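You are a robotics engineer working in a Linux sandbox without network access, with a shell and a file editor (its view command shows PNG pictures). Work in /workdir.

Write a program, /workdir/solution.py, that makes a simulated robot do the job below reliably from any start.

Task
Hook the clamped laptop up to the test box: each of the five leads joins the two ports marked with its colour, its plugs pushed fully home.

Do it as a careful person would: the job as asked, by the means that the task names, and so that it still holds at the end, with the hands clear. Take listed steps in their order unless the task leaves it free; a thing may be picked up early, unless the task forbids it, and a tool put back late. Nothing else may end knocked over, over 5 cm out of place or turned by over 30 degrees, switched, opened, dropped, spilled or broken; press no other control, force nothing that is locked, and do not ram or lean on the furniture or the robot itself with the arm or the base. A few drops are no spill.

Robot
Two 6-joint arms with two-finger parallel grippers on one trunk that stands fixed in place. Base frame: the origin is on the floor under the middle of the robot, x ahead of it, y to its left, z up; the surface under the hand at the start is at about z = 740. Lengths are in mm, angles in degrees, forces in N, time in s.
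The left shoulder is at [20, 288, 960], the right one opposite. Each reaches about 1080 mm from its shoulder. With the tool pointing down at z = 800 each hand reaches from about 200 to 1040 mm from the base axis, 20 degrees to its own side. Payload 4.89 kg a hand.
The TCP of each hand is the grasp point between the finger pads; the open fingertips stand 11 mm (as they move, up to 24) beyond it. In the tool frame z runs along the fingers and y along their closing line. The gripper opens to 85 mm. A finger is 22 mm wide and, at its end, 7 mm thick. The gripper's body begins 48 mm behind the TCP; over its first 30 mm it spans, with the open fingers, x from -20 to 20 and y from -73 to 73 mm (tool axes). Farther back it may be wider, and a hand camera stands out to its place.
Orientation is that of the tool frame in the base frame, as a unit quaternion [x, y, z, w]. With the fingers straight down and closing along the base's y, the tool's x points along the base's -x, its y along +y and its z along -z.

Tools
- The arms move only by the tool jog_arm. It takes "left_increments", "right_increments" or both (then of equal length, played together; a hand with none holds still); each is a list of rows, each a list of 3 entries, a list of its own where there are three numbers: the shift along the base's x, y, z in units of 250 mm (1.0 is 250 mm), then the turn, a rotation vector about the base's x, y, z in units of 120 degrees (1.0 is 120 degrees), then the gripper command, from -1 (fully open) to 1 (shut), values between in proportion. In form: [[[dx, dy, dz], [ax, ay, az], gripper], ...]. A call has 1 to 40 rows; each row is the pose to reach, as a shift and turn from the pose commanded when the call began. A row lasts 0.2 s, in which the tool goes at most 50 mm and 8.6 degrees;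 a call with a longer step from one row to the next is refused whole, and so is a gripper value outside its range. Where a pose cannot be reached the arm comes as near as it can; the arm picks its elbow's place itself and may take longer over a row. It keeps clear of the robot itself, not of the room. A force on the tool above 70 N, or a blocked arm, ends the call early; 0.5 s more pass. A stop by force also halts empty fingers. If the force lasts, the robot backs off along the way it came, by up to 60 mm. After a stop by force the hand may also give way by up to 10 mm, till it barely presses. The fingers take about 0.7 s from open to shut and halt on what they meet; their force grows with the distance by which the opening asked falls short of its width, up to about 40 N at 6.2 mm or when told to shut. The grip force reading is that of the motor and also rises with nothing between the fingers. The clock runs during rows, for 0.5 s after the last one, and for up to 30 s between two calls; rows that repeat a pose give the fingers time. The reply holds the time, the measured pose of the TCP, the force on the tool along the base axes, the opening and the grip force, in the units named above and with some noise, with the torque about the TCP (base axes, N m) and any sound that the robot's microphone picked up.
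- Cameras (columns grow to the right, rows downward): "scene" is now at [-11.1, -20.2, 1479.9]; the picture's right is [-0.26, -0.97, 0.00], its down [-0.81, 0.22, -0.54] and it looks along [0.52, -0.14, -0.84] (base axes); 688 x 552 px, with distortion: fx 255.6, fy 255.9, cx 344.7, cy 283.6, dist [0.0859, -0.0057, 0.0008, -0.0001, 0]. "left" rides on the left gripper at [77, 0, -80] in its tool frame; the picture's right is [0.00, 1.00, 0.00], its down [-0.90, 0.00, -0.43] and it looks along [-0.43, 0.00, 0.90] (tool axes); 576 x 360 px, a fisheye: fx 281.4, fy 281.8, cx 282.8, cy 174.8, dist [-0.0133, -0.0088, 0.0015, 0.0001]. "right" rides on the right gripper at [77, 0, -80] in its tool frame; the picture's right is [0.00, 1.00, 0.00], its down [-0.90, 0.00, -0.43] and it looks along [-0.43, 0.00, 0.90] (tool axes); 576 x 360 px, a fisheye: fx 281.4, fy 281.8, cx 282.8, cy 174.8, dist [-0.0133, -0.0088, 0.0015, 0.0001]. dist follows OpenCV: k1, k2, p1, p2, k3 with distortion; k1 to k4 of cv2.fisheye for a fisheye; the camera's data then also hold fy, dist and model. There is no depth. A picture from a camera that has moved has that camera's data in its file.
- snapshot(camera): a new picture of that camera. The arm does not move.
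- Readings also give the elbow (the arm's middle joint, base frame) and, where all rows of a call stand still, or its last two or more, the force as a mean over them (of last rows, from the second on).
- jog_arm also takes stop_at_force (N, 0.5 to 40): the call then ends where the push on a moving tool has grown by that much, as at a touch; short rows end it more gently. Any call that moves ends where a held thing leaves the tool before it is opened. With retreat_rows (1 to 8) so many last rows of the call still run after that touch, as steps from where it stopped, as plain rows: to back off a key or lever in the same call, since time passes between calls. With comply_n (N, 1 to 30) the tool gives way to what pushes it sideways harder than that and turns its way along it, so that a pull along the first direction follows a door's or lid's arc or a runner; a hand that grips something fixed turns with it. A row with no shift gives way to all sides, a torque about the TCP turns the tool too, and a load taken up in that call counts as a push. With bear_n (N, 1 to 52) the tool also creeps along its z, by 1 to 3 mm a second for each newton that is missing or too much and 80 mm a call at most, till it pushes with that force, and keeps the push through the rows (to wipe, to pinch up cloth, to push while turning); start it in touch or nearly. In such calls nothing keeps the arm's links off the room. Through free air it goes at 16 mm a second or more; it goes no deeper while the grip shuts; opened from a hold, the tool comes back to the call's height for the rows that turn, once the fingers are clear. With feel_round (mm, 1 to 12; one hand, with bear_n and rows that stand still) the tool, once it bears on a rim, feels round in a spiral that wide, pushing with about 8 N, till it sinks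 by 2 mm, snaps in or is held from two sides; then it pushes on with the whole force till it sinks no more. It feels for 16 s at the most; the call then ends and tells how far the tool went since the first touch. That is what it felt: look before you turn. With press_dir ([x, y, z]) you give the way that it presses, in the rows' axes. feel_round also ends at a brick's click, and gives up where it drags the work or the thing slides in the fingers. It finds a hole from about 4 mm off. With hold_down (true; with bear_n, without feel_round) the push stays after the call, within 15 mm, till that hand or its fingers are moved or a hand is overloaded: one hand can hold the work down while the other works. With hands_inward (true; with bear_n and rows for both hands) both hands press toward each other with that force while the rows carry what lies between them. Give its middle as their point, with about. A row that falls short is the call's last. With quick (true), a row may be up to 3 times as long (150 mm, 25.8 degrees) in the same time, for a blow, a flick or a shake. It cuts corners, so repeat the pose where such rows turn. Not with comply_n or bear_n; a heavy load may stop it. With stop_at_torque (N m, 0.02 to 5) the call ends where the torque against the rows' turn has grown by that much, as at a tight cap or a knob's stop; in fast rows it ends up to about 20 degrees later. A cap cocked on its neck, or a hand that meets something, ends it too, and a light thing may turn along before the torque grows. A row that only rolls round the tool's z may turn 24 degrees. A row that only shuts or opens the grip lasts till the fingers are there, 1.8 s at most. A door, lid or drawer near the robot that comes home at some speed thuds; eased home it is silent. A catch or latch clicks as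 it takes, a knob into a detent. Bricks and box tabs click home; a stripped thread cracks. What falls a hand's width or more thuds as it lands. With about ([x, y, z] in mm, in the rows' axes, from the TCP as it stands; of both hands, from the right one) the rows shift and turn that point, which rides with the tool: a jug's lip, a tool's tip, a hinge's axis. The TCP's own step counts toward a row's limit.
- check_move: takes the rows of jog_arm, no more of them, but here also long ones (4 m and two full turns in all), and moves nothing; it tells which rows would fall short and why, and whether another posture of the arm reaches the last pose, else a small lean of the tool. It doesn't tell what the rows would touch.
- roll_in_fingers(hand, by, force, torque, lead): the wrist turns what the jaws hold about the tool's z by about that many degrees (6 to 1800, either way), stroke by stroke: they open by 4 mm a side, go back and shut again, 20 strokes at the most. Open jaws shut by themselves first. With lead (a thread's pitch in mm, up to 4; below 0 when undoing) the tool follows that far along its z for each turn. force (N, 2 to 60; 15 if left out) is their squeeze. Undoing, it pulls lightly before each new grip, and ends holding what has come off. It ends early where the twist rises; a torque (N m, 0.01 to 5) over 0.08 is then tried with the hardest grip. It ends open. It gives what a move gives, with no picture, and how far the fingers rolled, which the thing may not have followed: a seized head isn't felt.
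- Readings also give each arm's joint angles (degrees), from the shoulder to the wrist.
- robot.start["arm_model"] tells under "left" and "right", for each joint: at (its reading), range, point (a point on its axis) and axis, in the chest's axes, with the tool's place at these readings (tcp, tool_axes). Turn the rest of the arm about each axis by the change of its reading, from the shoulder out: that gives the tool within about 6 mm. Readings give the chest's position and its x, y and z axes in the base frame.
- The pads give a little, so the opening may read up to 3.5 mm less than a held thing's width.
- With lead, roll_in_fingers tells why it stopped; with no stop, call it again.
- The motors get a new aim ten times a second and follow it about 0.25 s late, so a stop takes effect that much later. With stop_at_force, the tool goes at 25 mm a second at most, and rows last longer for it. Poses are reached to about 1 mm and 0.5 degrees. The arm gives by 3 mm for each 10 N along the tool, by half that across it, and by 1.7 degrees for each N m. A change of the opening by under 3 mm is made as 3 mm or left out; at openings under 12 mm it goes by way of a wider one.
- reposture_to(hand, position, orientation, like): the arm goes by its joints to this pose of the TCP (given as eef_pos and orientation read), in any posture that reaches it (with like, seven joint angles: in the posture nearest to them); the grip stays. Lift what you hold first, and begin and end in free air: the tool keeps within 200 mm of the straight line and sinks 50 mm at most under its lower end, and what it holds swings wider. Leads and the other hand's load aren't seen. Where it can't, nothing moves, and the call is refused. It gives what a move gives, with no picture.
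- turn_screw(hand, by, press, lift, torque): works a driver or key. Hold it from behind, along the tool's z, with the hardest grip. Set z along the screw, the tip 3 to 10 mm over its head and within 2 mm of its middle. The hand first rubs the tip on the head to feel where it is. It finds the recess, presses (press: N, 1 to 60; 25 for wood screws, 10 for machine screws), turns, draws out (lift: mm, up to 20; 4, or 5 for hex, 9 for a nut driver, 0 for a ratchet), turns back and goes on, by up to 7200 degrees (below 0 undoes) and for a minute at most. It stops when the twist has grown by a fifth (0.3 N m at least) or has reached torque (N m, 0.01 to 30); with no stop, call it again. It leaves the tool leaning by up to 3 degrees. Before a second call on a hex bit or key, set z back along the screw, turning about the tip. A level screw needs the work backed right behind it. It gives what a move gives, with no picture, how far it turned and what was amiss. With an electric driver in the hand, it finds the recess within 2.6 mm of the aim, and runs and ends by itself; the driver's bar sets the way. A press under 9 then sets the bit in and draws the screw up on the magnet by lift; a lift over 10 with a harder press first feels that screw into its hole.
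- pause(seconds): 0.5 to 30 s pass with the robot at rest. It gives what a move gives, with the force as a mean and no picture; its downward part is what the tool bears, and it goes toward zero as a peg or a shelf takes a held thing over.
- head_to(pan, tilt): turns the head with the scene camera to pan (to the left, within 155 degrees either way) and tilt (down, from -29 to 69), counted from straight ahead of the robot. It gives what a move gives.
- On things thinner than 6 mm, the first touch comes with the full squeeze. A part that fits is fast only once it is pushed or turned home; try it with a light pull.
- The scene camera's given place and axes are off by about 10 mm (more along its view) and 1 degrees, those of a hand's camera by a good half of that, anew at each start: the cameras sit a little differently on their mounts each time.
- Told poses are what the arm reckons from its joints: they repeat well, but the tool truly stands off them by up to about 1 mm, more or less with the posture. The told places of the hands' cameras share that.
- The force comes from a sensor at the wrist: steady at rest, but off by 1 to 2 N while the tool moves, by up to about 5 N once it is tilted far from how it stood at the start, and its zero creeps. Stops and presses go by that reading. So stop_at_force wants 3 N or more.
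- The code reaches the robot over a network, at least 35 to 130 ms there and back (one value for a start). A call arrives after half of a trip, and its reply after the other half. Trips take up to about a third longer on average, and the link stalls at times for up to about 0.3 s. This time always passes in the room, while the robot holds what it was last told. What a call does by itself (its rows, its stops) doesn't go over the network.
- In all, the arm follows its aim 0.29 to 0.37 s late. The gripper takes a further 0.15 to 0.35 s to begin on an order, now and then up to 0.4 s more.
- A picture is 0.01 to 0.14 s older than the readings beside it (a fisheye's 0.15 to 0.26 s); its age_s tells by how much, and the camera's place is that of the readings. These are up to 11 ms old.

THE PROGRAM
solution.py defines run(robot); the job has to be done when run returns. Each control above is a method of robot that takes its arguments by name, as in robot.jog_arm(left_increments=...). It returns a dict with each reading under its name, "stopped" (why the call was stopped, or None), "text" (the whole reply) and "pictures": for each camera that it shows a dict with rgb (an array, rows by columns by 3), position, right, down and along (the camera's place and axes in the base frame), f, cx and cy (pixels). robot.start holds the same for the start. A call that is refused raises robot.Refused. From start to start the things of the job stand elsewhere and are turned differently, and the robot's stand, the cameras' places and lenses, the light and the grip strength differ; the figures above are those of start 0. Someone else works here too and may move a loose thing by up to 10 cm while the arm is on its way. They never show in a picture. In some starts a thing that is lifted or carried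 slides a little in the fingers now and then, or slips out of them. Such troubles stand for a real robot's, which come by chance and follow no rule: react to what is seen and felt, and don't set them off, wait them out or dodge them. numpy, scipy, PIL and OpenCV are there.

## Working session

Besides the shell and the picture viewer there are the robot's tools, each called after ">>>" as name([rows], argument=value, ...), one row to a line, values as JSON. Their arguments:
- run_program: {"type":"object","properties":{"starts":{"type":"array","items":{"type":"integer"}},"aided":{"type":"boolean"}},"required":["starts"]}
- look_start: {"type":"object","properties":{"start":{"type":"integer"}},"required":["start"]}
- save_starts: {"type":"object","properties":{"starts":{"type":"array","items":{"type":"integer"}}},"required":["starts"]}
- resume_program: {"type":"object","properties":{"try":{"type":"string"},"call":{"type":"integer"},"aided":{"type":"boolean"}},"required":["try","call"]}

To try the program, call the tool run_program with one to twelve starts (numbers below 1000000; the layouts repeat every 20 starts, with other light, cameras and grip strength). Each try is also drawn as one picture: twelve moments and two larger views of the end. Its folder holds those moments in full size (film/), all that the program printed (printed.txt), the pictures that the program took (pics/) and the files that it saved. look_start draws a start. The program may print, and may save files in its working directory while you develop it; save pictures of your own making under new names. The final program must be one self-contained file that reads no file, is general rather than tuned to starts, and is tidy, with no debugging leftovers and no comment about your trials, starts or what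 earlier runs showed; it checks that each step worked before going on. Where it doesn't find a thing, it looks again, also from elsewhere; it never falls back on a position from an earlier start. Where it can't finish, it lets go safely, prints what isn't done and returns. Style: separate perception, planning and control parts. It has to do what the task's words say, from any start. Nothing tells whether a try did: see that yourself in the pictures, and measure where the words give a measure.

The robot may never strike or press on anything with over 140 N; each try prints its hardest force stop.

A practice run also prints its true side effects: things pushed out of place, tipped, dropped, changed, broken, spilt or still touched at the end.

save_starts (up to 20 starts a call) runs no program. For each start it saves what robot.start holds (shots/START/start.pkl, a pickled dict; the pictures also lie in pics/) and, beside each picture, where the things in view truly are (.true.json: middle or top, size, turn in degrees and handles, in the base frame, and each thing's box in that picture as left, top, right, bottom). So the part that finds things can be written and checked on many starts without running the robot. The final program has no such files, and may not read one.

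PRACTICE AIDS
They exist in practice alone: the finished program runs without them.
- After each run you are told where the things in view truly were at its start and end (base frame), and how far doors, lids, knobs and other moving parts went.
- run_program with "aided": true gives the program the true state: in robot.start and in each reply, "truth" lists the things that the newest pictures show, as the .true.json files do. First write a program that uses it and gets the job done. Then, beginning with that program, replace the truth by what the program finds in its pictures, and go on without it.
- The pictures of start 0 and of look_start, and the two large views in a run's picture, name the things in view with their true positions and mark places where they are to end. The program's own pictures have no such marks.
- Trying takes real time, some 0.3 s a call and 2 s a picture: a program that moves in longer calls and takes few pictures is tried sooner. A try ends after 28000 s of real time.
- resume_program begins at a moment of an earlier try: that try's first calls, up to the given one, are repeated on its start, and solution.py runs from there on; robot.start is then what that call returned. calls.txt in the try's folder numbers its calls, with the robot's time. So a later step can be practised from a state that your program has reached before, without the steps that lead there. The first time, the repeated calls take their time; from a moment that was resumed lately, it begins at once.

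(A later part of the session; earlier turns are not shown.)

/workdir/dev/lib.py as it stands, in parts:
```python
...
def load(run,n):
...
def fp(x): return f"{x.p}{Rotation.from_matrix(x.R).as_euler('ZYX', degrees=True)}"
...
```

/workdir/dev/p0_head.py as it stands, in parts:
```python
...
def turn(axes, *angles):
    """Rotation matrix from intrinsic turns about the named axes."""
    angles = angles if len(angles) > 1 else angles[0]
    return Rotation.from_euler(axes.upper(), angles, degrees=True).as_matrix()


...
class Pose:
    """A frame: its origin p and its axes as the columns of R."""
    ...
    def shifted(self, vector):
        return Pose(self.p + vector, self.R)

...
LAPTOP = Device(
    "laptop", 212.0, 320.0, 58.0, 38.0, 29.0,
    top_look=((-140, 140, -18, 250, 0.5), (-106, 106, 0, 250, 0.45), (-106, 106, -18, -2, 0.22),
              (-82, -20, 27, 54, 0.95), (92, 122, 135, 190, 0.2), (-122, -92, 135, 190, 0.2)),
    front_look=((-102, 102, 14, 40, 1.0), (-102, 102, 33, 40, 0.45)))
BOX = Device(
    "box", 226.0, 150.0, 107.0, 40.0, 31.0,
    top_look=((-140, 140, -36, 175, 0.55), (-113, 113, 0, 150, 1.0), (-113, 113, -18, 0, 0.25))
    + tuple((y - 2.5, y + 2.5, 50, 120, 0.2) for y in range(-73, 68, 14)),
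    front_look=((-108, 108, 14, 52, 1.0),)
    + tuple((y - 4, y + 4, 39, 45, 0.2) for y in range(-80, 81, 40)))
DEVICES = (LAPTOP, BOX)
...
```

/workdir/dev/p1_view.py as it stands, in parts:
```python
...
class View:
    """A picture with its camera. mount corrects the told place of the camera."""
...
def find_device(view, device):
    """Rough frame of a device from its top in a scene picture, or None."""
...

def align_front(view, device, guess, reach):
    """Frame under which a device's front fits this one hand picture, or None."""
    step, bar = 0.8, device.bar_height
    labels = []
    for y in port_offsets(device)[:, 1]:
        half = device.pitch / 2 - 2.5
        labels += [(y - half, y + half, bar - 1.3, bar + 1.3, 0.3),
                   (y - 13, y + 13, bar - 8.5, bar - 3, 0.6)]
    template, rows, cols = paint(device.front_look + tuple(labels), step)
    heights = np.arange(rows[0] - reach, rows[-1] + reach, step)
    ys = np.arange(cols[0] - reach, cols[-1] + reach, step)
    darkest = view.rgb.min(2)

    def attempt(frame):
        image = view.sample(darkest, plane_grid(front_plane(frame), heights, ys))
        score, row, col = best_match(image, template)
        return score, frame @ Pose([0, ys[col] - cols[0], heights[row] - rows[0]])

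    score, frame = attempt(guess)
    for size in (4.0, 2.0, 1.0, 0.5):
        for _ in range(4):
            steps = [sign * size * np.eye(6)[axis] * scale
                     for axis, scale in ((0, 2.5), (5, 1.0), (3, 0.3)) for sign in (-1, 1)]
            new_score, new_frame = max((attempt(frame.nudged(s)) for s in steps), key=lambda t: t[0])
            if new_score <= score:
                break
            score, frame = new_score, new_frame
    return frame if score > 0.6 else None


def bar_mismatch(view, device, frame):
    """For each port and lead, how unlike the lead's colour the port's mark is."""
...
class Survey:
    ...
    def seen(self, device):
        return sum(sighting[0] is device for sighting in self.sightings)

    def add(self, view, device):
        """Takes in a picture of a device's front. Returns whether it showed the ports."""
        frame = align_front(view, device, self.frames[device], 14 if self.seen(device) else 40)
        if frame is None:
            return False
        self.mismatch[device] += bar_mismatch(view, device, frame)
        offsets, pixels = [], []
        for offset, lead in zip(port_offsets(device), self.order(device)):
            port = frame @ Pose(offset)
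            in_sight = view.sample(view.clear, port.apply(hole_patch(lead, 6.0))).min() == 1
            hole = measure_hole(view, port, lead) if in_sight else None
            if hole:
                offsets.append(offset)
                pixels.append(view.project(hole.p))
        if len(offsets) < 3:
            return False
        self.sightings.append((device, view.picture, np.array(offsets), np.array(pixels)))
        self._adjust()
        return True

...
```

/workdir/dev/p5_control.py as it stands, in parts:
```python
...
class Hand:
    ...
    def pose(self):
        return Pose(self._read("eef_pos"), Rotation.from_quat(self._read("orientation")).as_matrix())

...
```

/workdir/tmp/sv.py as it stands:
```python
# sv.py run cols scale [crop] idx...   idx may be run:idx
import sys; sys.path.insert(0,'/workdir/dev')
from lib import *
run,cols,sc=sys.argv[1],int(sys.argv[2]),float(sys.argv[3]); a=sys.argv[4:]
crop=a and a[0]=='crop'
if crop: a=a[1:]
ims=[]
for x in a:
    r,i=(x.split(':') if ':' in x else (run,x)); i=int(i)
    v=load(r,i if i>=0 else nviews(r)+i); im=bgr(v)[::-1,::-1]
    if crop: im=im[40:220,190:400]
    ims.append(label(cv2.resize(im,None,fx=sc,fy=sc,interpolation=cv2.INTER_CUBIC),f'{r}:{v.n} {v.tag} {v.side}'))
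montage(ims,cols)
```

View /workdir/runs/011_start12/film.png

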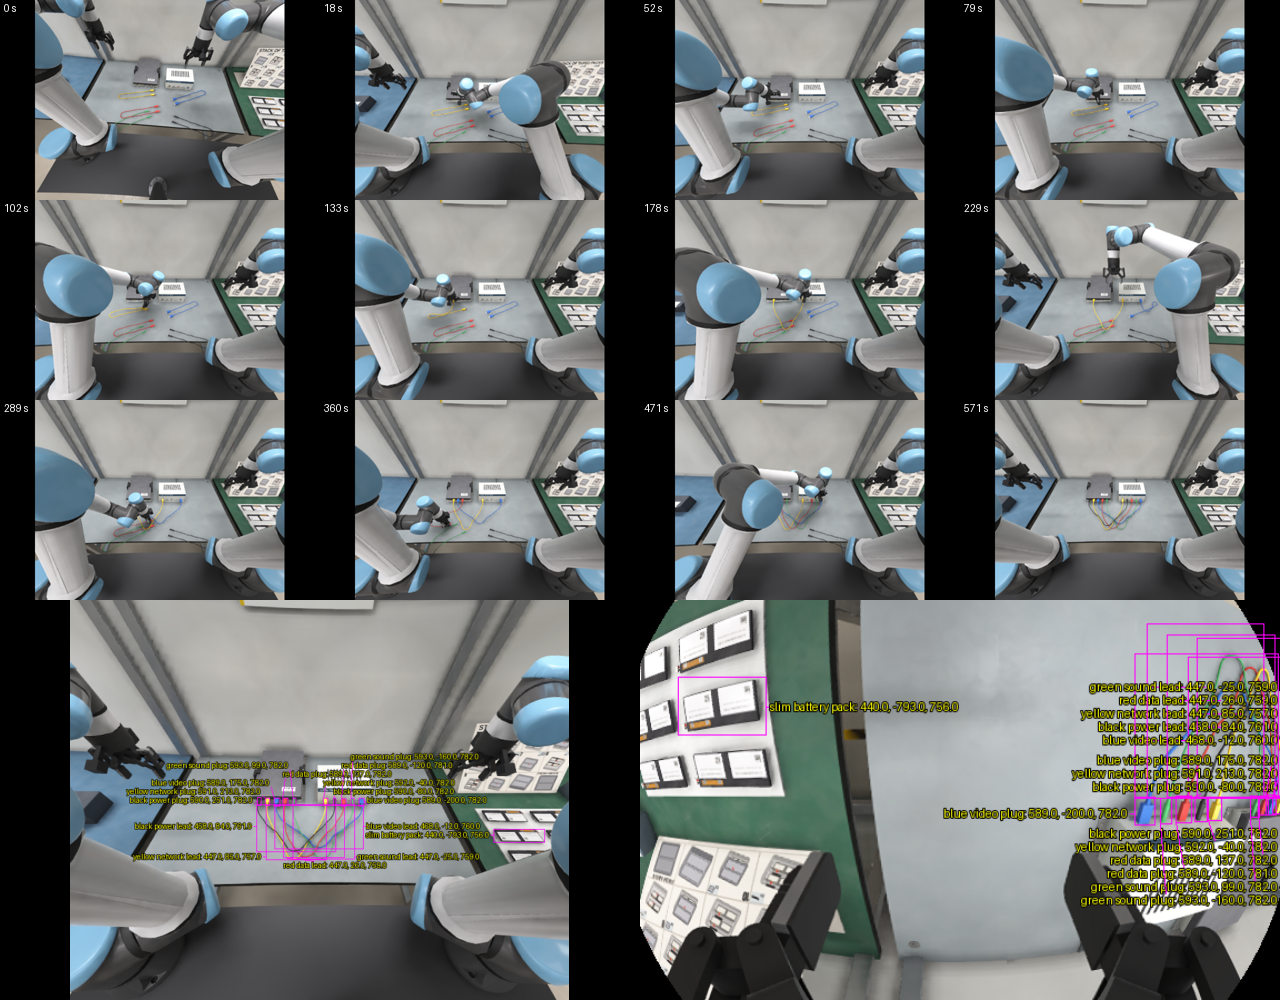

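```bash
cd /workdir && for s in 0 1 3 12; do ls -l --time-style=full-iso runs/011_start$s/printed.txt runs/011_start$s/v000.pkl runs/011_start$s/film.png | awk '{print $7,$9}'; done; grep -n -A8 '^#115 plug_in' runs/011_start1/printed.txt | cut -c1-250; grep -n -B6 '^#115 plug_in' runs/011_start1/printed.txt | cut -c1-250; sed -n 112,120p runs/011_start1/calls.txt | cut -c1-400; cut -c1-220 runs/011_start0/printed.txt | grep -v '^      #' | grep -v 'held:\|find_held\|bring  \|pinch\|take \|hand_for' | head -130
```

```text
00:00:00.000000000 runs/011_start0/film.png
23:54:22.458182677 runs/011_start0/printed.txt
23:37:45.987792661 runs/011_start0/v000.pkl
00:00:00.000000000 runs/011_start1/film.png
23:52:18.317461584 runs/011_start1/printed.txt
23:37:46.701868819 runs/011_start1/v000.pkl
00:00:00.000000000 runs/011_start3/film.png
23:38:13.261430697 runs/011_start3/printed.txt
23:37:46.403160656 runs/011_start3/v000.pkl
00:00:00.000000000 runs/011_start12/film.png
23:51:14.161480000 runs/011_start12/printed.txt
23:37:46.481429719 runs/011_start12/v000.pkl
81:#115 plug_in right blue laptop [-20.4  -0.   25.9][179.6 -12.8 179.8]
82-Setback: the right hand fell short
83-#116 let_go right
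84-#116 set_down right [544.4 227.7 767.2][179.2  12.6 179.1] 36.69
85-      #117 to [544.4 227.7 803.9] at [548.2 225.2 802.7] F [ 0.4  2.3 -0.5] M [-0.29, -0.02, -0.08] op 19.8 43.9 
86-      #118 to [544.4 227.7 768.7] at [547.7 225.6 767.2] F [0.1 1.  0.1] M [-0.12, -0.03, -0.02] op 19.8 43.6 
87-      #119 to [544.4 227.7 768.7] at [547.6 225.6 767.2] F [-0.2  0.9  0.3] M [-0.12, -0.03, -0.03] op 29.4 0.3 
88-      #120 to [544.4 227.7 818.7] at [547.3 225.3 817. ] F [ 0.4  0.6 -1.3] M [-0.09, -0.02, -0.04] op 29.4 0.1 
89-#121 choose 
75-#112 bring right blue laptop [-20.2   0.   25.9][180.  -12.5 180. ]
76-      #113 to [547.2   1.6 835.5] at [547.    1.5 835.5] F [-0.8  0.1 -0.7] M [-0.03, -0.14, -0.03] op 19.8 43.9 
77-      #114 to [606.5 225.2 802.5] at [606.7 225.  802.7] F [-0.4  1.3 -0.3] M [-0.18, -0.03, -0.04] op 19.8 43.6 
78-   find_held v27 blue -> [Fit([632.2 225.2 781.8][ 0.8  0.4 -0.1] 0.57), False]
79-   held: steady [ 0.2 -0.   0.  -0.3  0.3  0.4] 0.57 chosen [ 0.2 -0.   0.  -0.3  0.3  0.4]  hole [0.07, 0.32]
80-   bring  -> [[-20.4  -0.   25.9][179.6 -12.8 179.8], True]
81:#115 plug_in right blue laptop [-20.4  -0.   25.9][179.6 -12.8 179.8]
112 210.7 s jog_arm
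113 212.7 s jog_arm
114 219.2 s jog_arm
115 219.3 s snapshot
116 221.2 s jog_arm
117 223.3 s jog_arm
118 225.7 s jog_arm
119 227.3 s jog_arm
120 228.6 s jog_arm
#4 survey_ports right .
#20 survey_ports left .
left mount [1.99, -2.81, 6.0, -0.39, 0.54, -1.02] ['[554.4  75.6 781.7][0.5 0.  0. ]', '[ 554.5 -219.2  781.9][0.5 0.  0. ]'] err 0.08 ['kybrg', 'ykrgb'] edge 362.0
right mount [1.06, -1.83, 1.73, -0.65, -0.05, -0.44] ['[554.1  75.9 781.9][0.2 0.  0. ]', '[ 554.6 -219.2  781.8][0.2 0.  0. ]'] err 0.08 ['kybrg', 'ykrgb'] edge 362.0
#37 choose 
   ranks v16 yellow(466,-37,-98)=49 yellow(514,-45,-98)=46 blue(473,-209,118)=49 blue(431,-232,119)=52 red(282,-126,-103)=67 red(233,-114,-107)=72 green(387,-87,-66)=58 green(431,-67,-65)=53 black(270,-239,119)=68 black(
   choose  -> Move(yellow [514.3 -44.6 746. ][-97.8   0.1   0.6] laptop 45.83)
   examine  -> [v17, [513.7 -46.4 745.9][-98.7   0.   -0.1]]
   pick_grasp  -> Grasp([515.1 -37.6 765.3][ 81.3 -20.  180. ] 29.00 16.00 False 33.11)
#45 tug left yellow [513.7 -46.4 745.9][-98.7   0.   -0.1] Grasp([515.1 -37.6 765.3][ 81.3 -20.  180. ] 29.00 16.00 False 33.11)
#48 set_down left [473.  -22.1 765.6][  81.2  -20.  -179.8] 20.00
#52 choose 
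   ranks v18 yellow(468,-27,-114)=48 yellow(481,19,78)=48 blue(473,-209,119)=49 blue(431,-232,119)=52 red(282,-125,-103)=67 red(236,-114,-102)=72 green(387,-86,-66)=58 green(431,-66,-66)=53 black(270,-239,118)=68 black(3
   choose  -> Move(yellow [480.5  19.3 746. ][78.3  0.  -0.1] box 48.01)
   examine  -> [v19, [481.   13.9 746.1][74.9  0.2  0. ]]
   pick_grasp  -> Grasp([475.9  -5.2 764.8][-105.1   13.   180. ] 29.00 15.50 True 35.72)
Setback: the yellow plug has moved
#63 let_go right
#64 choose 
   ranks v21 yellow(467,-27,-114)=49 yellow(481,20,78)=48 blue(473,-210,119)=49 blue(430,-233,119)=52 red(280,-125,-107)=67 red(232,-113,-107)=72 green(386,-86,-66)=58 green(431,-66,-65)=53 black(312,-217,115)=64 black(2
   choose  -> Move(yellow [467.2 -27.2 746. ][-113.6    0.1    1.8] laptop 48.51)
   examine  -> [v22, [467.5 -33.3 746.1][-112.6    0.3   -0.1]]
   pick_grasp  -> Grasp([496.6  55.1 763.5][ 85.4   0.  180. ] 21.40 93.60 False 65.54)
#73 tug left yellow [467.5 -33.3 746.1][-112.6    0.3   -0.1] Grasp([496.6  55.1 763.5][ 85.4   0.  180. ] 21.40 93.60 False 65.54)
#76 set_down left [489.3  99.1 763.7][ 85.4   0.  180. ] 20.00
#80 choose 
   ranks v23 yellow(466,-25,-97)=50 yellow(451,11,-127)=50 blue(473,-209,119)=49 blue(431,-232,119)=52 red(280,-125,-107)=67 red(233,-114,-107)=72 green(387,-86,-65)=58 green(431,-66,-66)=53 black(313,-217,118)=64 black(
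   choose  -> Move(blue [ 473.3 -208.8  745. ][118.6  -0.2   0.7] box 48.89)
   examine  -> [v24, [ 471.8 -207.5  744.9][118.6  -0.3   0.1]]
   pick_grasp  -> Grasp([ 479.9 -226.4  766.4][ -60.3   12.9 -174.9] 34.00 15.50 True 6.71)
#93 bring right blue box [-15.    0.   26.6][180.  -12.6 180. ]
Setback: the right hand was stopped: stopped in row 6 (right hand): the held thing left the tool; the commanded pose is now the measured one
#94 let_go right
#96 choose 
   ranks v26 yellow(466,-26,-98)=52 yellow(451,11,-127)=50 blue(470,-206,118)=49 blue(430,-233,119)=52 red(280,-125,-107)=67 red(232,-113,-107)=72 green(387,-86,-66)=58 green(431,-66,-66)=53 black(269,-239,118)=68 black(
   choose  -> Move(yellow [451.1  10.7 746. ][-127.1    0.1    0.5] box 50.17)
   examine  -> [v27, [450.2   8.8 746. ][-128.5    0.2    1.7]]
   pick_grasp  -> Grasp([501.5  86.3 763.5][ 72.5   0.  180. ] 21.40 93.60 False 90.54)
#105 tug left yellow [450.2   8.8 746. ][-128.5    0.2    1.7] Grasp([501.5  86.3 763.5][ 72.5   0.  180. ] 21.40 93.60 False 90.54)
#108 set_down left [493.8 130.6 763.6][  72.5   -0.2 -180. ] 20.00
#112 choose 
   ranks v28 yellow(465,-16,-100)=49 yellow(451,42,-134)=50 blue(471,-205,118)=49 blue(431,-232,119)=52 red(282,-125,-104)=67 red(236,-114,-102)=72 green(387,-87,-66)=58 green(431,-66,-66)=53 black(313,-217,118)=64 black
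   choose  -> Move(yellow [451.1  42.3 746. ][-134.1    0.2    0.3] box 49.71)
   examine  -> [v29, [450.   39.6 746.3][-136.6    1.1    1.6]]
   pick_grasp  -> Grasp([498.9  89.  763.5][ 52.4   0.  180. ] 21.40 69.60 False 111.94)
#120 tug left yellow [450.   39.6 746.3][-136.6    1.1    1.6] Grasp([498.9  89.  763.5][ 52.4   0.  180. ] 21.40 69.60 False 111.94)
#123 set_down left [507.5 133.3 763.7][ 52.3  -0.1 179.9] 20.00
#127 choose 
   ranks v30 yellow(465,-16,-99)=49 yellow(468,73,-139)=48 blue(471,-205,118)=49 blue(431,-232,119)=52 red(281,-125,-106)=67 red(234,-114,-106)=72 green(387,-87,-66)=58 green(431,-67,-66)=53 black(313,-217,118)=64 black(
   choose  -> Move(yellow [468.   72.7 746. ][-138.5   -0.1   -0.8] box 47.94)
   examine  -> [v31, [466.8  67.5 746.2][-139.5    0.8    0.4]]
   pick_grasp  -> Grasp([487.4  87.5 766.8][ 39.4  12.9 174.9] 19.60 24.00 True 81.80)
#139 bring left yellow box [-23.5  -0.   25.8][180.  -14.4 180. ]
#142 plug_in left yellow box [-25.5   0.1  21. ][180.   -4.6 179.9]
   push  -> home
   seated_gap v34 yellow -> -0.99
#155 choose 
   ranks v35 yellow(485,-45,-32)=28 blue(471,-205,118)=49 blue(431,-232,119)=52 red(280,-125,-107)=67 red(233,-114,-106)=72 green(387,-87,-66)=58 green(432,-66,-59)=54 black(313,-217,118)=64 black(270,-239,119)=68
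   choose  -> Move(yellow [485.1 -45.2 746. ][-32.4   0.    0.4] laptop 28.45)
   examine  -> [v36, [485.5 -46.3 746. ][-33.4  -0.2  -0.2]]
   pick_grasp  -> Grasp([468.9 -35.4 764.8][ 146.6   13.  -180. ] 29.00 15.50 True 1.71)
#167 bring left yellow laptop [-14.7  -0.   23.4][180.  -13.1 180. ]
#170 plug_in left yellow laptop [-15.    0.   23.3][ 179.8  -13.5 -179.8]
   push  -> home
   seated_gap v39 yellow -> -0.80
#182 choose 
   ranks v40 blue(471,-205,118)=49 blue(431,-232,119)=52 red(281,-125,-107)=67 red(236,-114,-101)=72 green(387,-86,-65)=58 green(432,-66,-59)=53 black(270,-238,118)=68 black(313,-217,118)=64
   choose  -> Move(blue [ 431.2 -231.6  745. ][118.6  -0.1   0.4] laptop 51.96)
   examine  -> [v41, [ 429.7 -230.5  745. ][118.6   0.1   0. ]]
   pick_grasp  -> Grasp([ 439.3 -248.   764.4][-61.4  13.  180. ] 34.00 15.50 True 1.71)
#195 bring right blue laptop [-14.8  -0.   24.1][180.  -13.2 180. ]
Setback: the right hand was stopped: stopped in row 6 (right hand): the held thing left the tool; the commanded pose is now the measured one
#196 let_go right
#198 choose 
   ranks v43 blue(470,-206,118)=49 blue(428,-229,119)=52 red(280,-125,-107)=67 red(233,-114,-107)=72 green(432,-67,-59)=53 green(387,-87,-66)=58 black(269,-239,118)=68 black(312,-218,118)=64
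   choose  -> Move(green [431.6 -67.  744.5][-59.    0.    0.1] laptop 53.35)
   examine  -> [v44, [432.5 -67.1 744.4][-58.6  -0.3   0. ]]
   pick_grasp  -> Grasp([417.5 -42.4 765.5][121.4  13.  180. ] 14.00 24.00 True 16.96)
#211 bring left green laptop [-23.2  -0.   27.2][180. -13. 180.]
#214 plug_in left green laptop [-23.5  -0.1  27. ][-180.   -13.3  180. ]
   push  -> home
   seated_gap v47 green -> -0.98
#227 choose 
   ranks v48 blue(471,-205,118)=49 blue(429,-228,119)=52 red(280,-125,-107)=67 red(236,-114,-101)=72 green(387,-86,-66)=38 black(313,-217,118)=64 black(270,-239,118)=68
   choose  -> Move(green [386.7 -86.3 744.5][-66.   -0.   -0.1] box 37.68)
   examine  -> [v49, [387.4 -87.  744.4][-66.7  -0.2   0. ]]
   pick_grasp  -> Grasp([379.4 -68.4 765.2][113.3  13.  180. ] 23.40 15.50 True 1.71)
#239 bring left green box [-14.8   0.   25.1][180.  -12.9 180. ]
#242 plug_in left green box [-15.1  -0.2  25. ][-179.9  -12.8  180. ]
   push  -> home
   seated_gap v52 green -> -0.88
#254 choose 
   ranks v53 blue(471,-205,118)=49 blue(430,-227,118)=52 red(282,-126,-103)=67 red(233,-114,-107)=72 black(313,-217,118)=64 black(270,-239,118)=68
   choose  -> Move(black [ 312.7 -216.9  745.2][117.8   0.2   0. ] box 63.83)
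   examine  -> [v54, [ 311.3 -215.8  745.1][116.4  -0.3   0.1]]
   pick_grasp  -> Grasp([ 320.2 -233.8  765.1][-63.6  13.  180. ] 24.90 15.50 True 1.71)
#267 bring right black box [-14.9   0.   24.4][180.  -12.1 180. ]
#270 plug_in right black box [-14.8   0.3  24.5][-179.9  -12.3  180. ]
   push  -> home
   seated_gap v57 black -> -0.93
#281 choose 
   ranks v58 blue(428,-228,120)=58 blue(471,-207,118)=50 red(280,-125,-107)=67 red(233,-113,-107)=72 black(269,-238,113)=48
   choose  -> Move(black [ 268.7 -238.2  745.3][112.8   0.2  -0. ] laptop 48.35)
      check: right hand would fall short: row 4 (row 4: the arm would meet the robot's body; short by 34.0 mm and 0.0 degrees; no clear posture reaches the last pose from here; it does with the tool turned by [6.0, -13.0
      check: left hand would fall short: row 3, 4 (row 3: the arm would meet the other arm; short by 15.0 mm and 2.0 degrees; another posture of the arm reaches the last pose)
   examine  -> [v59, [ 268.  -236.6  745.1][112.   -0.5   0.1]]
      check: right hand would fall short: row 3 (row 3: the arm would meet the robot's body; short by 37.0 mm and 0.0 degrees; no clear posture reaches the last pose from here; it does with the tool turned by [5.0, -14.0
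      check: right hand would fall short: row 3 (row 3: the arm would meet the robot's body; short by 37.0 mm and 0.0 degrees; no clear posture reaches the last pose from here; it does with the tool turned by [5.0, -14.0
   pick_grasp  -> Grasp([ 277.5 -255.   766.7][-69.2  12.9 174.9] 24.90 15.50 True 6.71)
#298 bring right black laptop [-15.2   0.   25.5][180.  -12.5 180. ]
#301 plug_in right black laptop [-15.2   0.1  25.5][ 179.9  -12.5 -180. ]
   push  -> home
   seated_gap v62 black -> -0.99
#313 choose 
   ranks v63 blue(470,-206,118)=49 blue(428,-228,119)=52 red(334,-109,-74)=63 red(232,-114,-107)=72
   choose  -> Move(red [ 334.3 -108.8  744. ][-74.1  -0.1  -0.1] laptop 62.77)
   examine  -> [v64, [ 335.1 -108.4  744.1][-73.8   0.7  -0.2]]
   pick_grasp  -> Grasp([328.5  53.7 763.6][ 64.2   0.  180. ] 20.20 167.60 False 52.07)
#322 tug left red [ 335.1 -108.4  744.1][-73.8   0.7  -0.2] Grasp([328.5  53.7 763.6][ 64.2   0.  180. ] 20.20 167.60 False 52.07)
#325 set_down left [441.1  94.6 763.9][ 64.2  -0.1 179.9] 20.00
#329 choose 
   ranks v65 blue(471,-205,118)=49 blue(429,-228,119)=52 red(343,-67,-115)=61 red(233,-112,-113)=72
   choose  -> Move(red [343.3 -67.  744. ][-114.8   -0.1   -0.4] laptop 60.84)
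   examine  -> [v66, [344.3 -66.1 744.2][-118.     0.8    0.1]]
   pick_grasp  -> Grasp([353.8 -48.2 765.4][ 62.  13. 180.] 20.60 15.50 True 15.57)
#341 bring left red laptop [-14.7  -0.   25. ][180.  -14.9 180. ]
#344 plug_in left red laptop [-15.    0.1  24.9][ 179.8  -15.6 -180. ]
   push  -> home
   seated_gap v69 red -> -0.67
#355 choose 
```

```bash
cd /workdir && python tmp/sv.py runs/011_start1 3 1.0 16 18 20 22 24 28 33 44 56 && ls runs/011_start1 | head -20; ls runs/011_start1/pics | wc -l
```

```text
calls.txt
film
film.png
pics
printed.txt
solution.py
v000.pkl
v001.pkl
v002.pkl
v003.pkl
v004.pkl
v005.pkl
v006.pkl
v007.pkl
v008.pkl
v009.pkl
v010.pkl
v011.pkl
v012.pkl
v013.pkl
162
```

View /workdir/tmp/a.png

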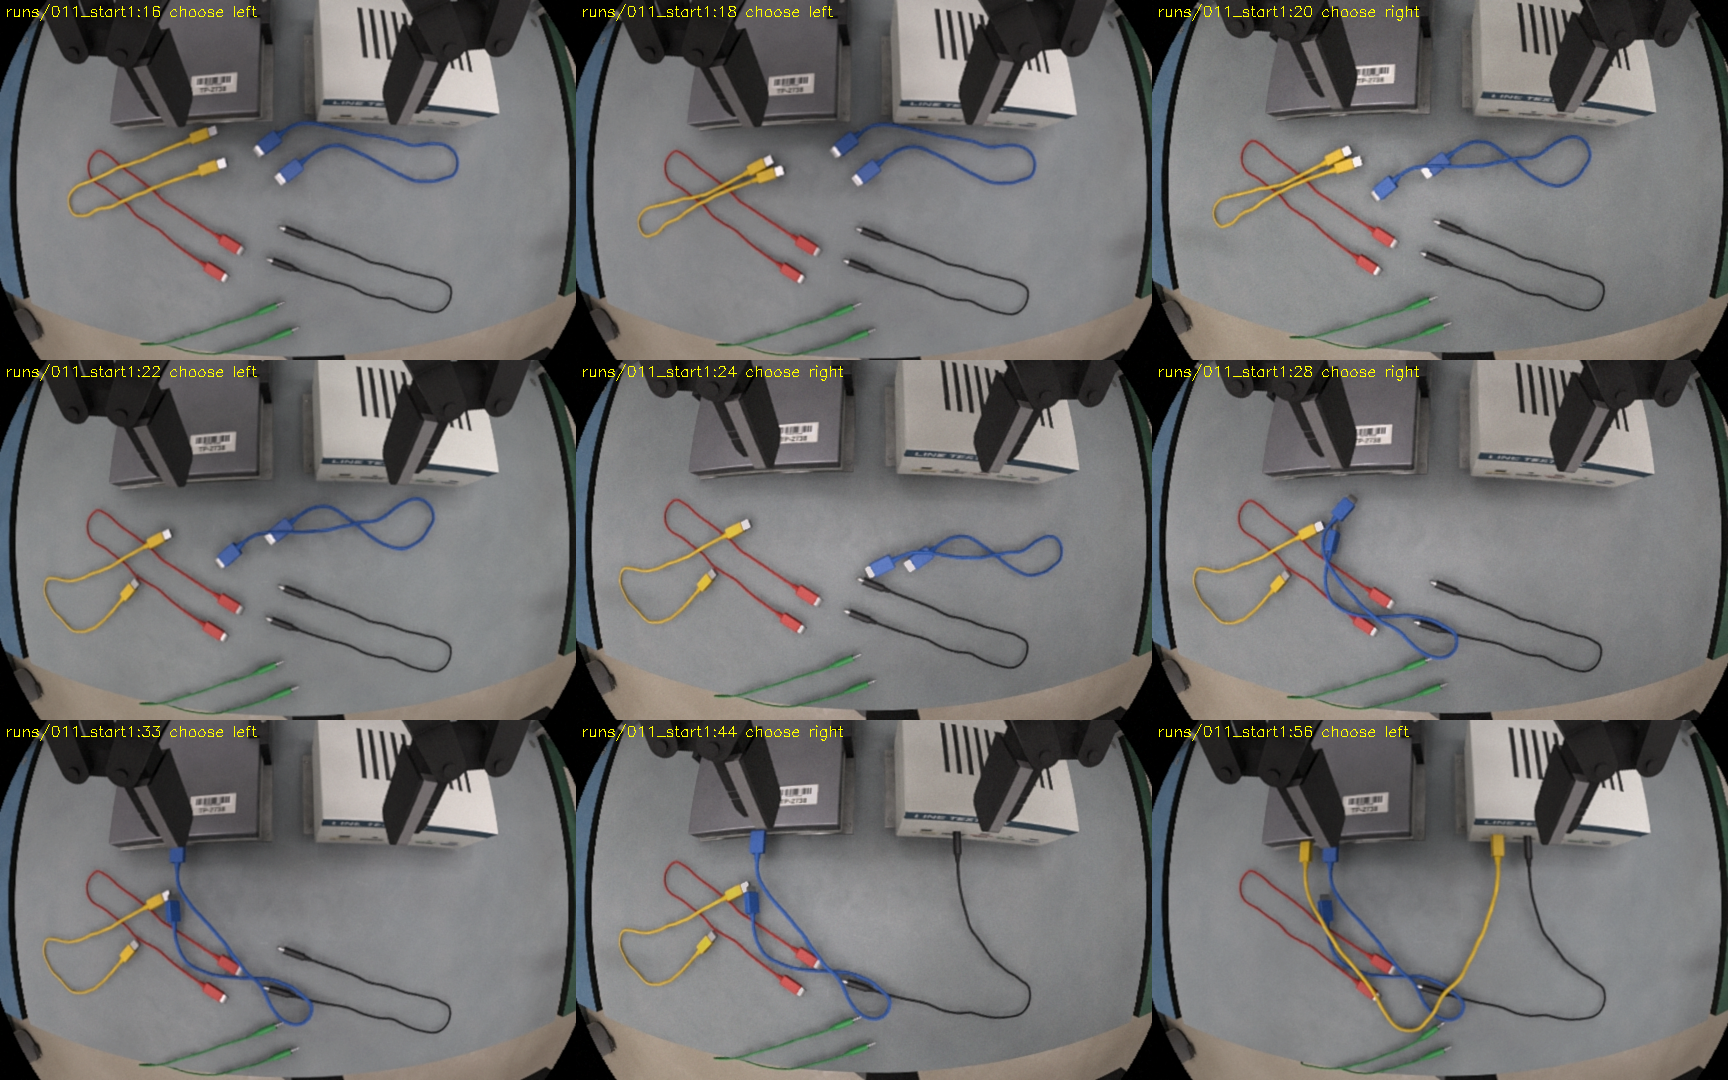

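```bash
cd /workdir && grep -B8 -A3 'left the tool; the' runs/011_start0/printed.txt | cut -c1-220 | grep -v 'ranks\|choose' | head -60; grep -c 'left the tool' runs/011_start*/printed.txt; grep 'Setback\|tug \|lay_aside\|SLID' runs/011_start12/printed.txt | cut -c1-200;  cut -c1-200 runs/011_start0/printed.txt | grep -v '^      #' | grep -v 'held:\|find_held\|bring  \|pinch\|take \|hand_for' | sed -n 131,150p
```

```text
   hand_for  -> right
   examine  -> [v24, [ 471.8 -207.5  744.9][118.6  -0.3   0.1]]
   pick_grasp  -> Grasp([ 479.9 -226.4  766.4][ -60.3   12.9 -174.9] 34.00 15.50 True 6.71)
      #92 to [ 479.8 -226.4  763.9] at [ 479.8 -226.3  766.9] F [-0.1 -0.9  1. ] M [0.09, -0.02, 0.02] op 33.4 0.1 STOP
      #93 to [ 479.8 -226.3  766.9] at [ 480.  -226.5  767.7] F [-0.4 -0.8  2.6] M [0.07, 0.07, -0.01] op 20.5 39.6 
   pinch  -> 0.47
   take  -> [[-15.    0.   26.6][180.  -12.6 180. ], True]
#93 bring right blue box [-15.    0.   26.6][180.  -12.6 180. ]
      #94 ['stopped in row 6 (right hand): the held thing left the tool; the commanded pose is now the measured one']
      #94 to [ 479.8 -226.3  837.4] at [ 479.6 -226.6  837.1] F [ 0.1 -0.1  0.1] M [0.08, 0.11, 0.04] op 0.0 32.6 STOP
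Setback: the right hand was stopped: stopped in row 6 (right hand): the held thing left the tool; the commanded pose is now the measured one
#94 let_go right
--
   hand_for  -> right
   examine  -> [v41, [ 429.7 -230.5  745. ][118.6   0.1   0. ]]
   pick_grasp  -> Grasp([ 439.3 -248.   764.4][-61.4  13.  180. ] 34.00 15.50 True 1.71)
      #194 to [ 439.2 -248.   761.9] at [ 438.6 -247.9  764.7] F [ 0.8 -0.7  0.1] M [0.08, 0.06, 0.02] op 33.8 0.1 STOP
      #195 to [ 438.6 -247.9  764.7] at [ 438.8 -248.   765.9] F [-0.1 -0.4  2. ] M [0.02, 0.0, -0.01] op 20.1 40.2 
   pinch  -> 0.27
   take  -> [[-14.8  -0.   24.1][180.  -13.2 180. ], True]
#195 bring right blue laptop [-14.8  -0.   24.1][180.  -13.2 180. ]
      #196 ['stopped in row 6 (right hand): the held thing left the tool; the commanded pose is now the measured one']
      #196 to [ 438.6 -247.9  835. ] at [ 438.6 -248.1  835.2] F [ 0.1 -0.3  0.3] M [0.02, 0.09, 0.01] op 0.0 30.1 STOP
Setback: the right hand was stopped: stopped in row 6 (right hand): the held thing left the tool; the commanded pose is now the measured one
#196 let_go right
runs/011_start0/printed.txt:4
runs/011_start1/printed.txt:0
runs/011_start12/printed.txt:0
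runs/011_start3/printed.txt:0
#45 tug left yellow [571.   96.4 746.4][-76.4  -0.4  -0. ] Grasp([554.7 164.  764.1][103.6   0.  180. ] 21.40 69.60 False 36.94)
#192 tug left red [368.9  29.  744.7][-70.1   0.4  -0.2] Grasp([330.9 142.2 764.2][106.9   0.  180. ] 14.20 119.60 False 45.34)
   ranks v70 blue(471,-205,118)=49 blue(429,-228,119)=52 red(234,-112,-113)=52
   choose  -> Move(red [ 233.7 -112.2  744. ][-112.7    0.1    0.2] box 51.85)
      check: left hand would fall short: row 3 (row 3: the arm would meet the other arm; short by 36.0 mm and 0.0 degrees; no clear posture reaches the last pose from here; it does with the tool turne
   examine  -> [v71, [ 234.5 -111.3  744. ][-111.9    0.2   -0.1]]
   pick_grasp  -> Grasp([242.  -92.5 764.7][ 68.1  13.  180. ] 30.00 15.50 True 1.71)
#368 bring left red box [-14.8  -0.   25.7][180.  -13.9 180. ]
#371 plug_in left red box [-15.   -0.1  25.6][ 179.6  -14.1 -179.5]
   push  -> home
   seated_gap v74 red -> -0.06
#381 choose 
   ranks v75 blue(429,-228,118)=52 blue(471,-205,116)=50
   choose  -> Move(blue [ 471.4 -204.6  745.1][116.4  -0.1   0.3] box 49.65)
   examine  -> [v76, [ 469.9 -203.5  745. ][118.   -0.    0.1]]
   pick_grasp  -> Grasp([ 472.4 -217.2  768.6][ -65.6  -19.7 -169.4] 24.60 22.00 False 347.80)
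#390 tug right blue [ 469.9 -203.5  745. ][118.   -0.    0.1] Grasp([ 472.4 -217.2  768.6][ -65.6  -19.7 -169.4] 24.60 22.00 False 347.80)
Setback: the fingers missed the blue lead
#393 let_go right
#395 choose 
   ranks v77 blue(428,-229,119)=52 blue(474,-204,116)=49
   choose  -> Move(blue [ 427.8 -228.6  745. ][119.   -0.1   0.5] laptop 52.30)
```

```bash
cd /workdir && python tmp/sv.py 011_start0 3 1.0 runs/011_start0:18 runs/011_start0:19 runs/011_start0:20 runs/011_start0:27 runs/011_start0:31 runs/011_start0:82 runs/011_start0:83 runs/011_start1:34 runs/011_start1:35
```

```text
(no output)
```

View /workdir/tmp/a.png

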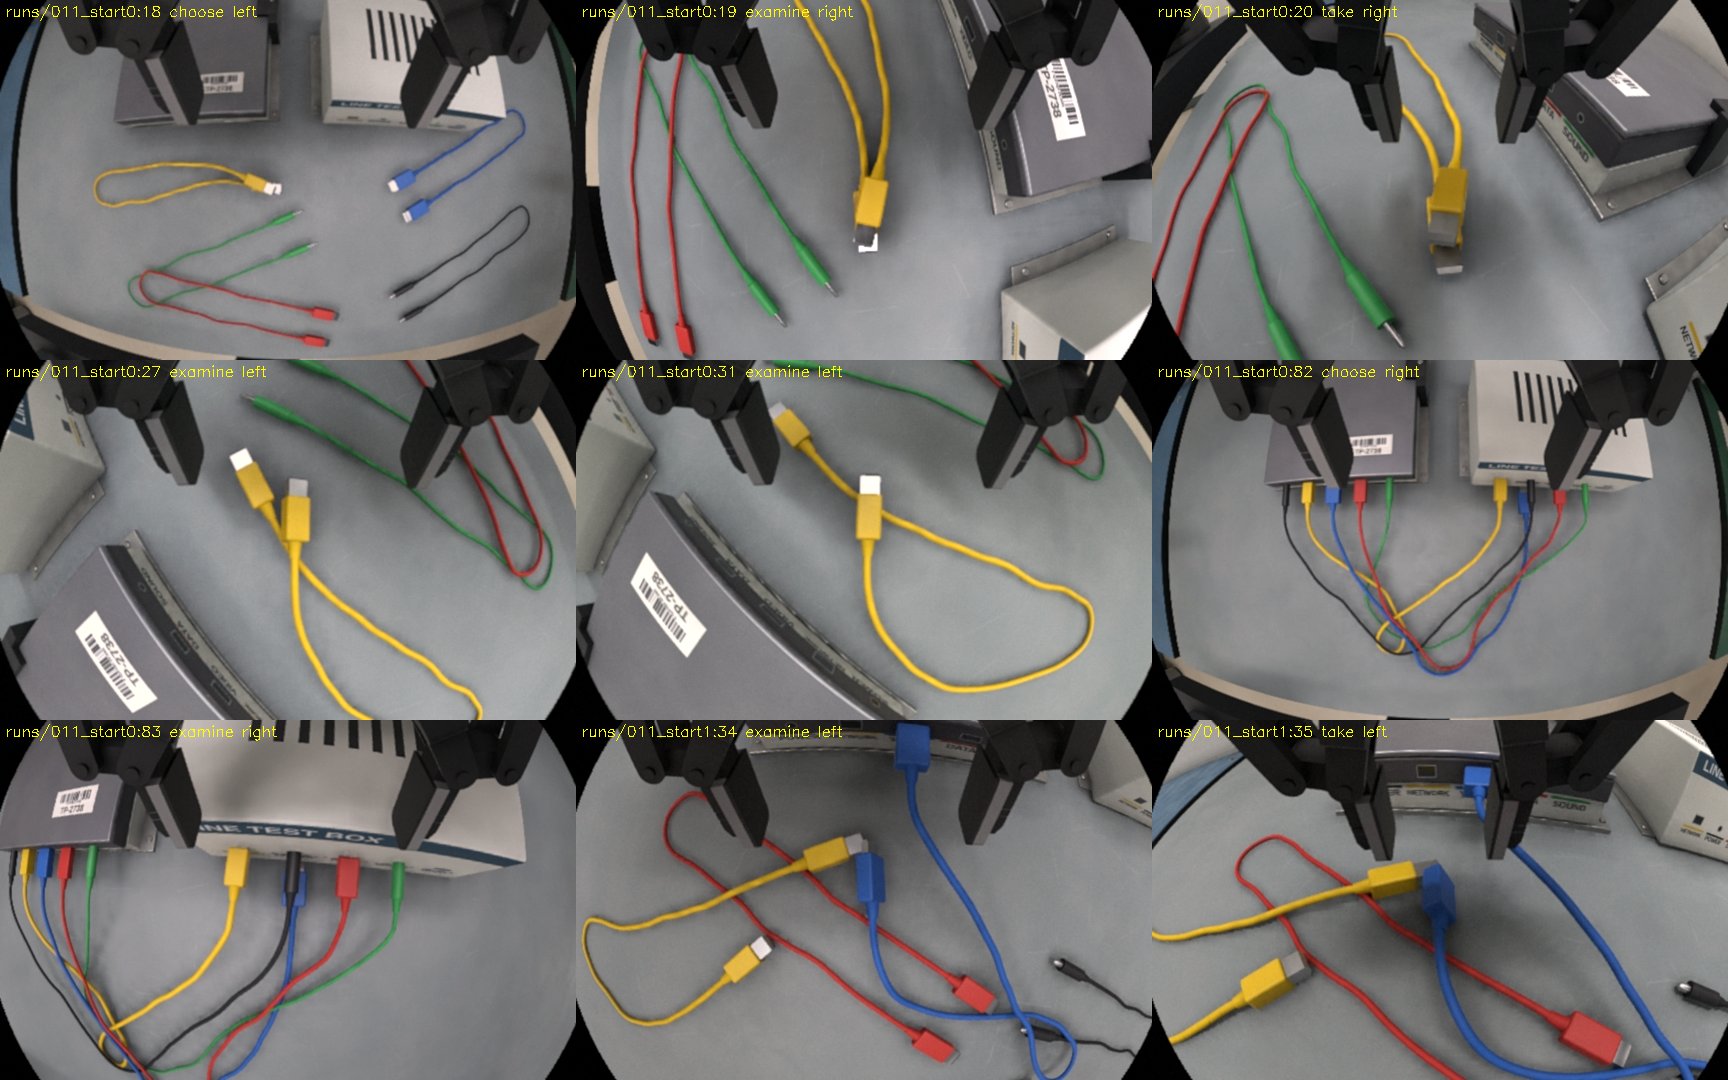

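```bash
cd /workdir && python tmp/sv.py 011_start1 3 1.0 runs/011_start1:25 runs/011_start1:26 runs/011_start1:27 runs/011_start1:31 runs/011_start1:73 runs/011_start3:8; python - <<'P'
import sys; sys.path.insert(0,'dev')
from lib import *
for i in range(9):
    v=load('runs/011_start3',i); print(i,v.side,fp(v.tool),v.d['call'],[fp(f) for f in v.survey.frames.values()])
P
tail -5 runs/011_start3/calls.txt; ls runs/011_start1/pics | tail -4
```

```text
0 right [594.2 219.8 878.1][-147.08   22.01 -179.99] 6 ['[638.86 248.78 782.  ][3. 0. 0.]', '[642. -52. 782.][0. 0. 0.]']
1 right [590.9 273.1 878.8][153.14  22.03 179.95] 8 ['[638.86 248.78 782.  ][3. 0. 0.]', '[642. -52. 782.][0. 0. 0.]']
2 right [609.  222.6 849. ][173.74  23.53 158.19] 10 ['[638.86 248.78 782.  ][3. 0. 0.]', '[642. -52. 782.][0. 0. 0.]']
3 right [605.6 271.2 849.1][-168.12   23.26 -158.41] 12 ['[638.86 248.78 782.  ][3. 0. 0.]', '[642. -52. 782.][0. 0. 0.]']
4 right [578.7 245.4 850.6][-176.75   38.06 -179.73] 14 ['[638.86 248.78 782.  ][3. 0. 0.]', '[642. -52. 782.][0. 0. 0.]']
5 right [562.6 220.9 847.5][-154.48   31.45 -168.07] 16 ['[608.   223.59 779.14][-0.74  0.    0.  ]', '[642. -52. 782.][0. 0. 0.]']
6 right [562.5 227.6 848.2][152.86  31.38 167.96] 18 ['[608.37 223.48 779.36][-0.61  0.    0.  ]', '[642. -52. 782.][0. 0. 0.]']
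7 right [592.2 -80.6 882.4][-150.01   22.21  179.98] 20 ['[604.29 224.58 783.9 ][-0.1  0.   0. ]', '[642. -52. 782.][0. 0. 0.]']
8 right [592.8 -23.2 882.1][150.14  21.94 179.99] 22 ['[604.29 224.58 783.9 ][-0.1  0.   0. ]', '[642. -52. 782.][0. 0. 0.]']
19 38.2 s jog_arm
20 38.4 s snapshot
21 42.4 s jog_arm
22 42.5 s snapshot
23 46.2 s jog_arm
423_right.json
423_right.png
433_right.json
433_right.png
```

View /workdir/tmp/a.png

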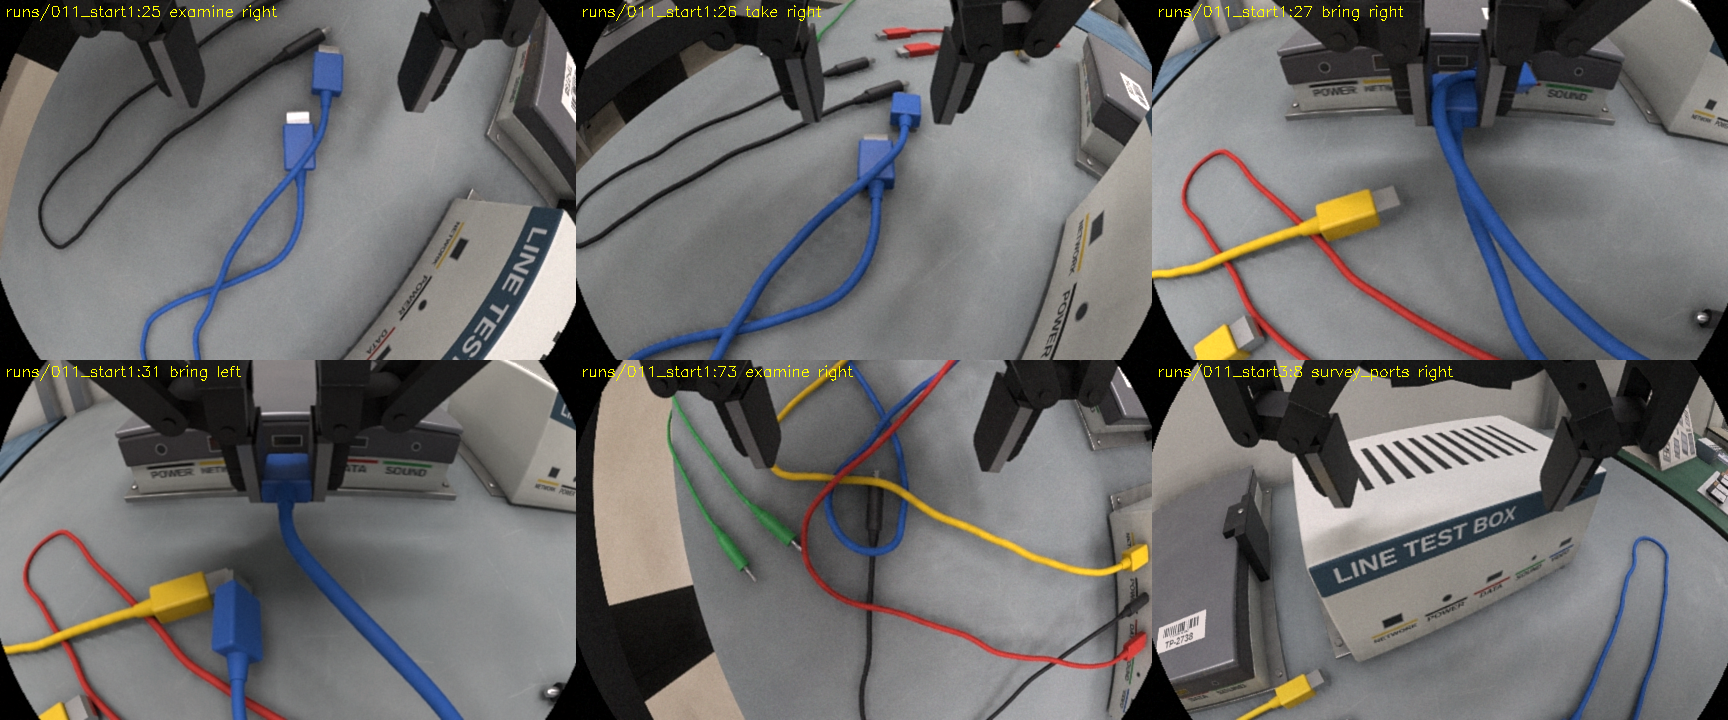

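```bash
cd /workdir && python - <<'P'
import re
p='dev/p1_view.py'; s=open(p).read()
s=s.replace('''def align_front(view, device, guess, reach):
    """Frame under which a device's front fits this one hand picture, or None."""''','''def align_front(view, device, guess, reach):
    """Frame within reach of the guess under which a device's front fits a hand picture, or None."""''')
s=s.replace('''    score, frame = attempt(guess)
    for size''','''    sight = (guess.p - view.pose.p) / np.linalg.norm(guess.p - view.pose.p)
    depths = 16.0 * np.arange(-(reach // 16), reach // 16 + 1)
    score, frame = max((attempt(guess.shifted(depth * sight)) for depth in depths), key=lambda t: t[0])
    for size''')
open(p,'w').write(s)
P
cat > tmp/t8.py <<'P'
import sys; sys.path.insert(0,'/workdir/dev')
from lib import *
import time
for i in range(9):
    v=load('runs/011_start3',i); v=View(v.picture,np.zeros(6),v.tool,v.opening); d=LAPTOP if i<7 else BOX
    g=Pose([638.9,248.8,782],turn('z',3)) if i<7 else Pose([642,-52,782])
    t=time.time(); f=align_front(v,d,g,55); print(i,f and fp(f),round(time.time()-t,1))
import json,glob
for s in range(20):
    import pickle
    st=pickle.load(open(f'shots/{s}/start.pkl','rb')); v=View(st['pictures']['scene'])
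    print(s,[None if f is None else f.p[:2].round().tolist() for f in (find_device(v,d) for d in DEVICES)],end='; ')
P
python tmp/t8.py
```

```text
0 [607.91 222.81 773.22][-1.   0.   0.3] 0.5
1 [641.15 225.67 714.03][-1.    0.    0.15] 0.4
2 [652.14 261.64 712.  ][-1.  0.  0.] 0.4
3 [608.61 220.66 772.14][-1.   0.   0.6] 0.4
4 [613.91 223.25 768.95][-1.    0.    0.45] 0.5
5 [610.09 221.64 772.04][-1.   0.   0.6] 0.3
6 [611.96 224.33 769.39][-1.   0.   0.6] 0.4
7 [606.19 -71.42 770.94][0.  0.  1.8] 0.5
8 [601.5  -70.04 776.32][0.  0.  2.1] 0.4
0 [[555.0, 62.0], [552.0, -238.0]]; 1 [[660.0, 239.0], [660.0, -58.0]]; 2 [[585.0, 77.0], [585.0, -211.0]]; 3 [[636.0, 252.0], [636.0, -49.0]]; 4 [[582.0, 68.0], [588.0, -226.0]]; 5 [[606.0, 116.0], [609.0, -178.0]]; 6 [[558.0, 95.0], [564.0, -206.0]]; 7 [[669.0, 77.0], [669.0, -220.0]]; 8 [[585.0, 239.0], [591.0, -55.0]]; 9 [[672.0, 173.0], [675.0, -127.0]]; 10 [[597.0, 110.0], [600.0, -184.0]]; 11 [[612.0, 131.0], [609.0, -166.0]]; 12 [[588.0, 191.0], [588.0, -100.0]]; 13 [[588.0, 125.0], [592.0, -168.0]]; 14 [[669.0, 170.0], [675.0, -130.0]]; 15 [[633.0, 230.0], [633.0, -70.0]]; 16 [[570.0, 83.0], [570.0, -211.0]]; 17 [[600.0, 89.0], [600.0, -205.0]]; 18 [[579.0, 128.0], [576.0, -157.0]]; 19 [[531.0, 197.0], [528.0, -91.0]]; 
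```

```bash
cd /workdir && python - <<'P'
p='dev/p1_view.py'; s=open(p).read()
s=s.replace('''    heights = np.arange(rows[0] - reach, rows[-1] + reach, step)
''','''    heights = np.arange(rows[0] - 14.0, rows[-1] + 14.0, step)
''')
s=s.replace('''    sight = (guess.p - view.pose.p) / np.linalg.norm(guess.p - view.pose.p)
    depths = 16.0 * np.arange(-(reach // 16), reach // 16 + 1)
    score, frame = max((attempt(guess.shifted(depth * sight)) for depth in depths), key=lambda t: t[0])
''','''    depths = 15.0 * np.arange(-(reach // 15), reach // 15 + 1)
    score, frame = max((attempt(guess @ Pose([depth, 0, 0])) for depth in depths), key=lambda t: t[0])
''')
s=s.replace('''    return frame if score > 0.6 else None


def bar_mismatch''','''    return frame if score > 0.6 and abs(frame.p[2] - guess.p[2]) < 25.0 else None


def bar_mismatch''')
s=s.replace('''14 if self.seen(device) else 40)
        if frame is None:
            return False
''','''14 if self.seen(device) else 60)
        if frame is None:
            return False
        if not self.sightings:
            shift = (frame.p - self.frames[device].p) * [1, 1, 0]
            self.frames = {other: guess.shifted(shift) for other, guess in self.frames.items()}
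            self.guesses = dict(self.frames)
''')
open(p,'w').write(s)
P
sed -i 's/g,55)/g,60)/; /^import json/,$d' tmp/t8.py; python tmp/t8.py
```

```text
0 [608.   222.56 773.2 ][-1.  0.  0.] 0.2
1 [606.53 224.95 773.18][-1.    0.    0.45] 0.2
2 [610.16 227.26 770.  ][-1.  0.  0.] 0.1
3 [607.67 220.94 773.22][-1.   0.   0.6] 0.2
4 [611.93 222.97 770.4 ][-1.   0.   0.6] 0.2
5 [610.45 221.67 771.6 ][-1.   0.   0.6] 0.2
6 [612.91 223.75 768.8 ][-1.   0.   0.6] 0.2
7 [605.75 -71.73 771.71][0.  0.  1.8] 0.2
8 [602.   -70.05 775.44][0.   0.   2.25] 0.2
```

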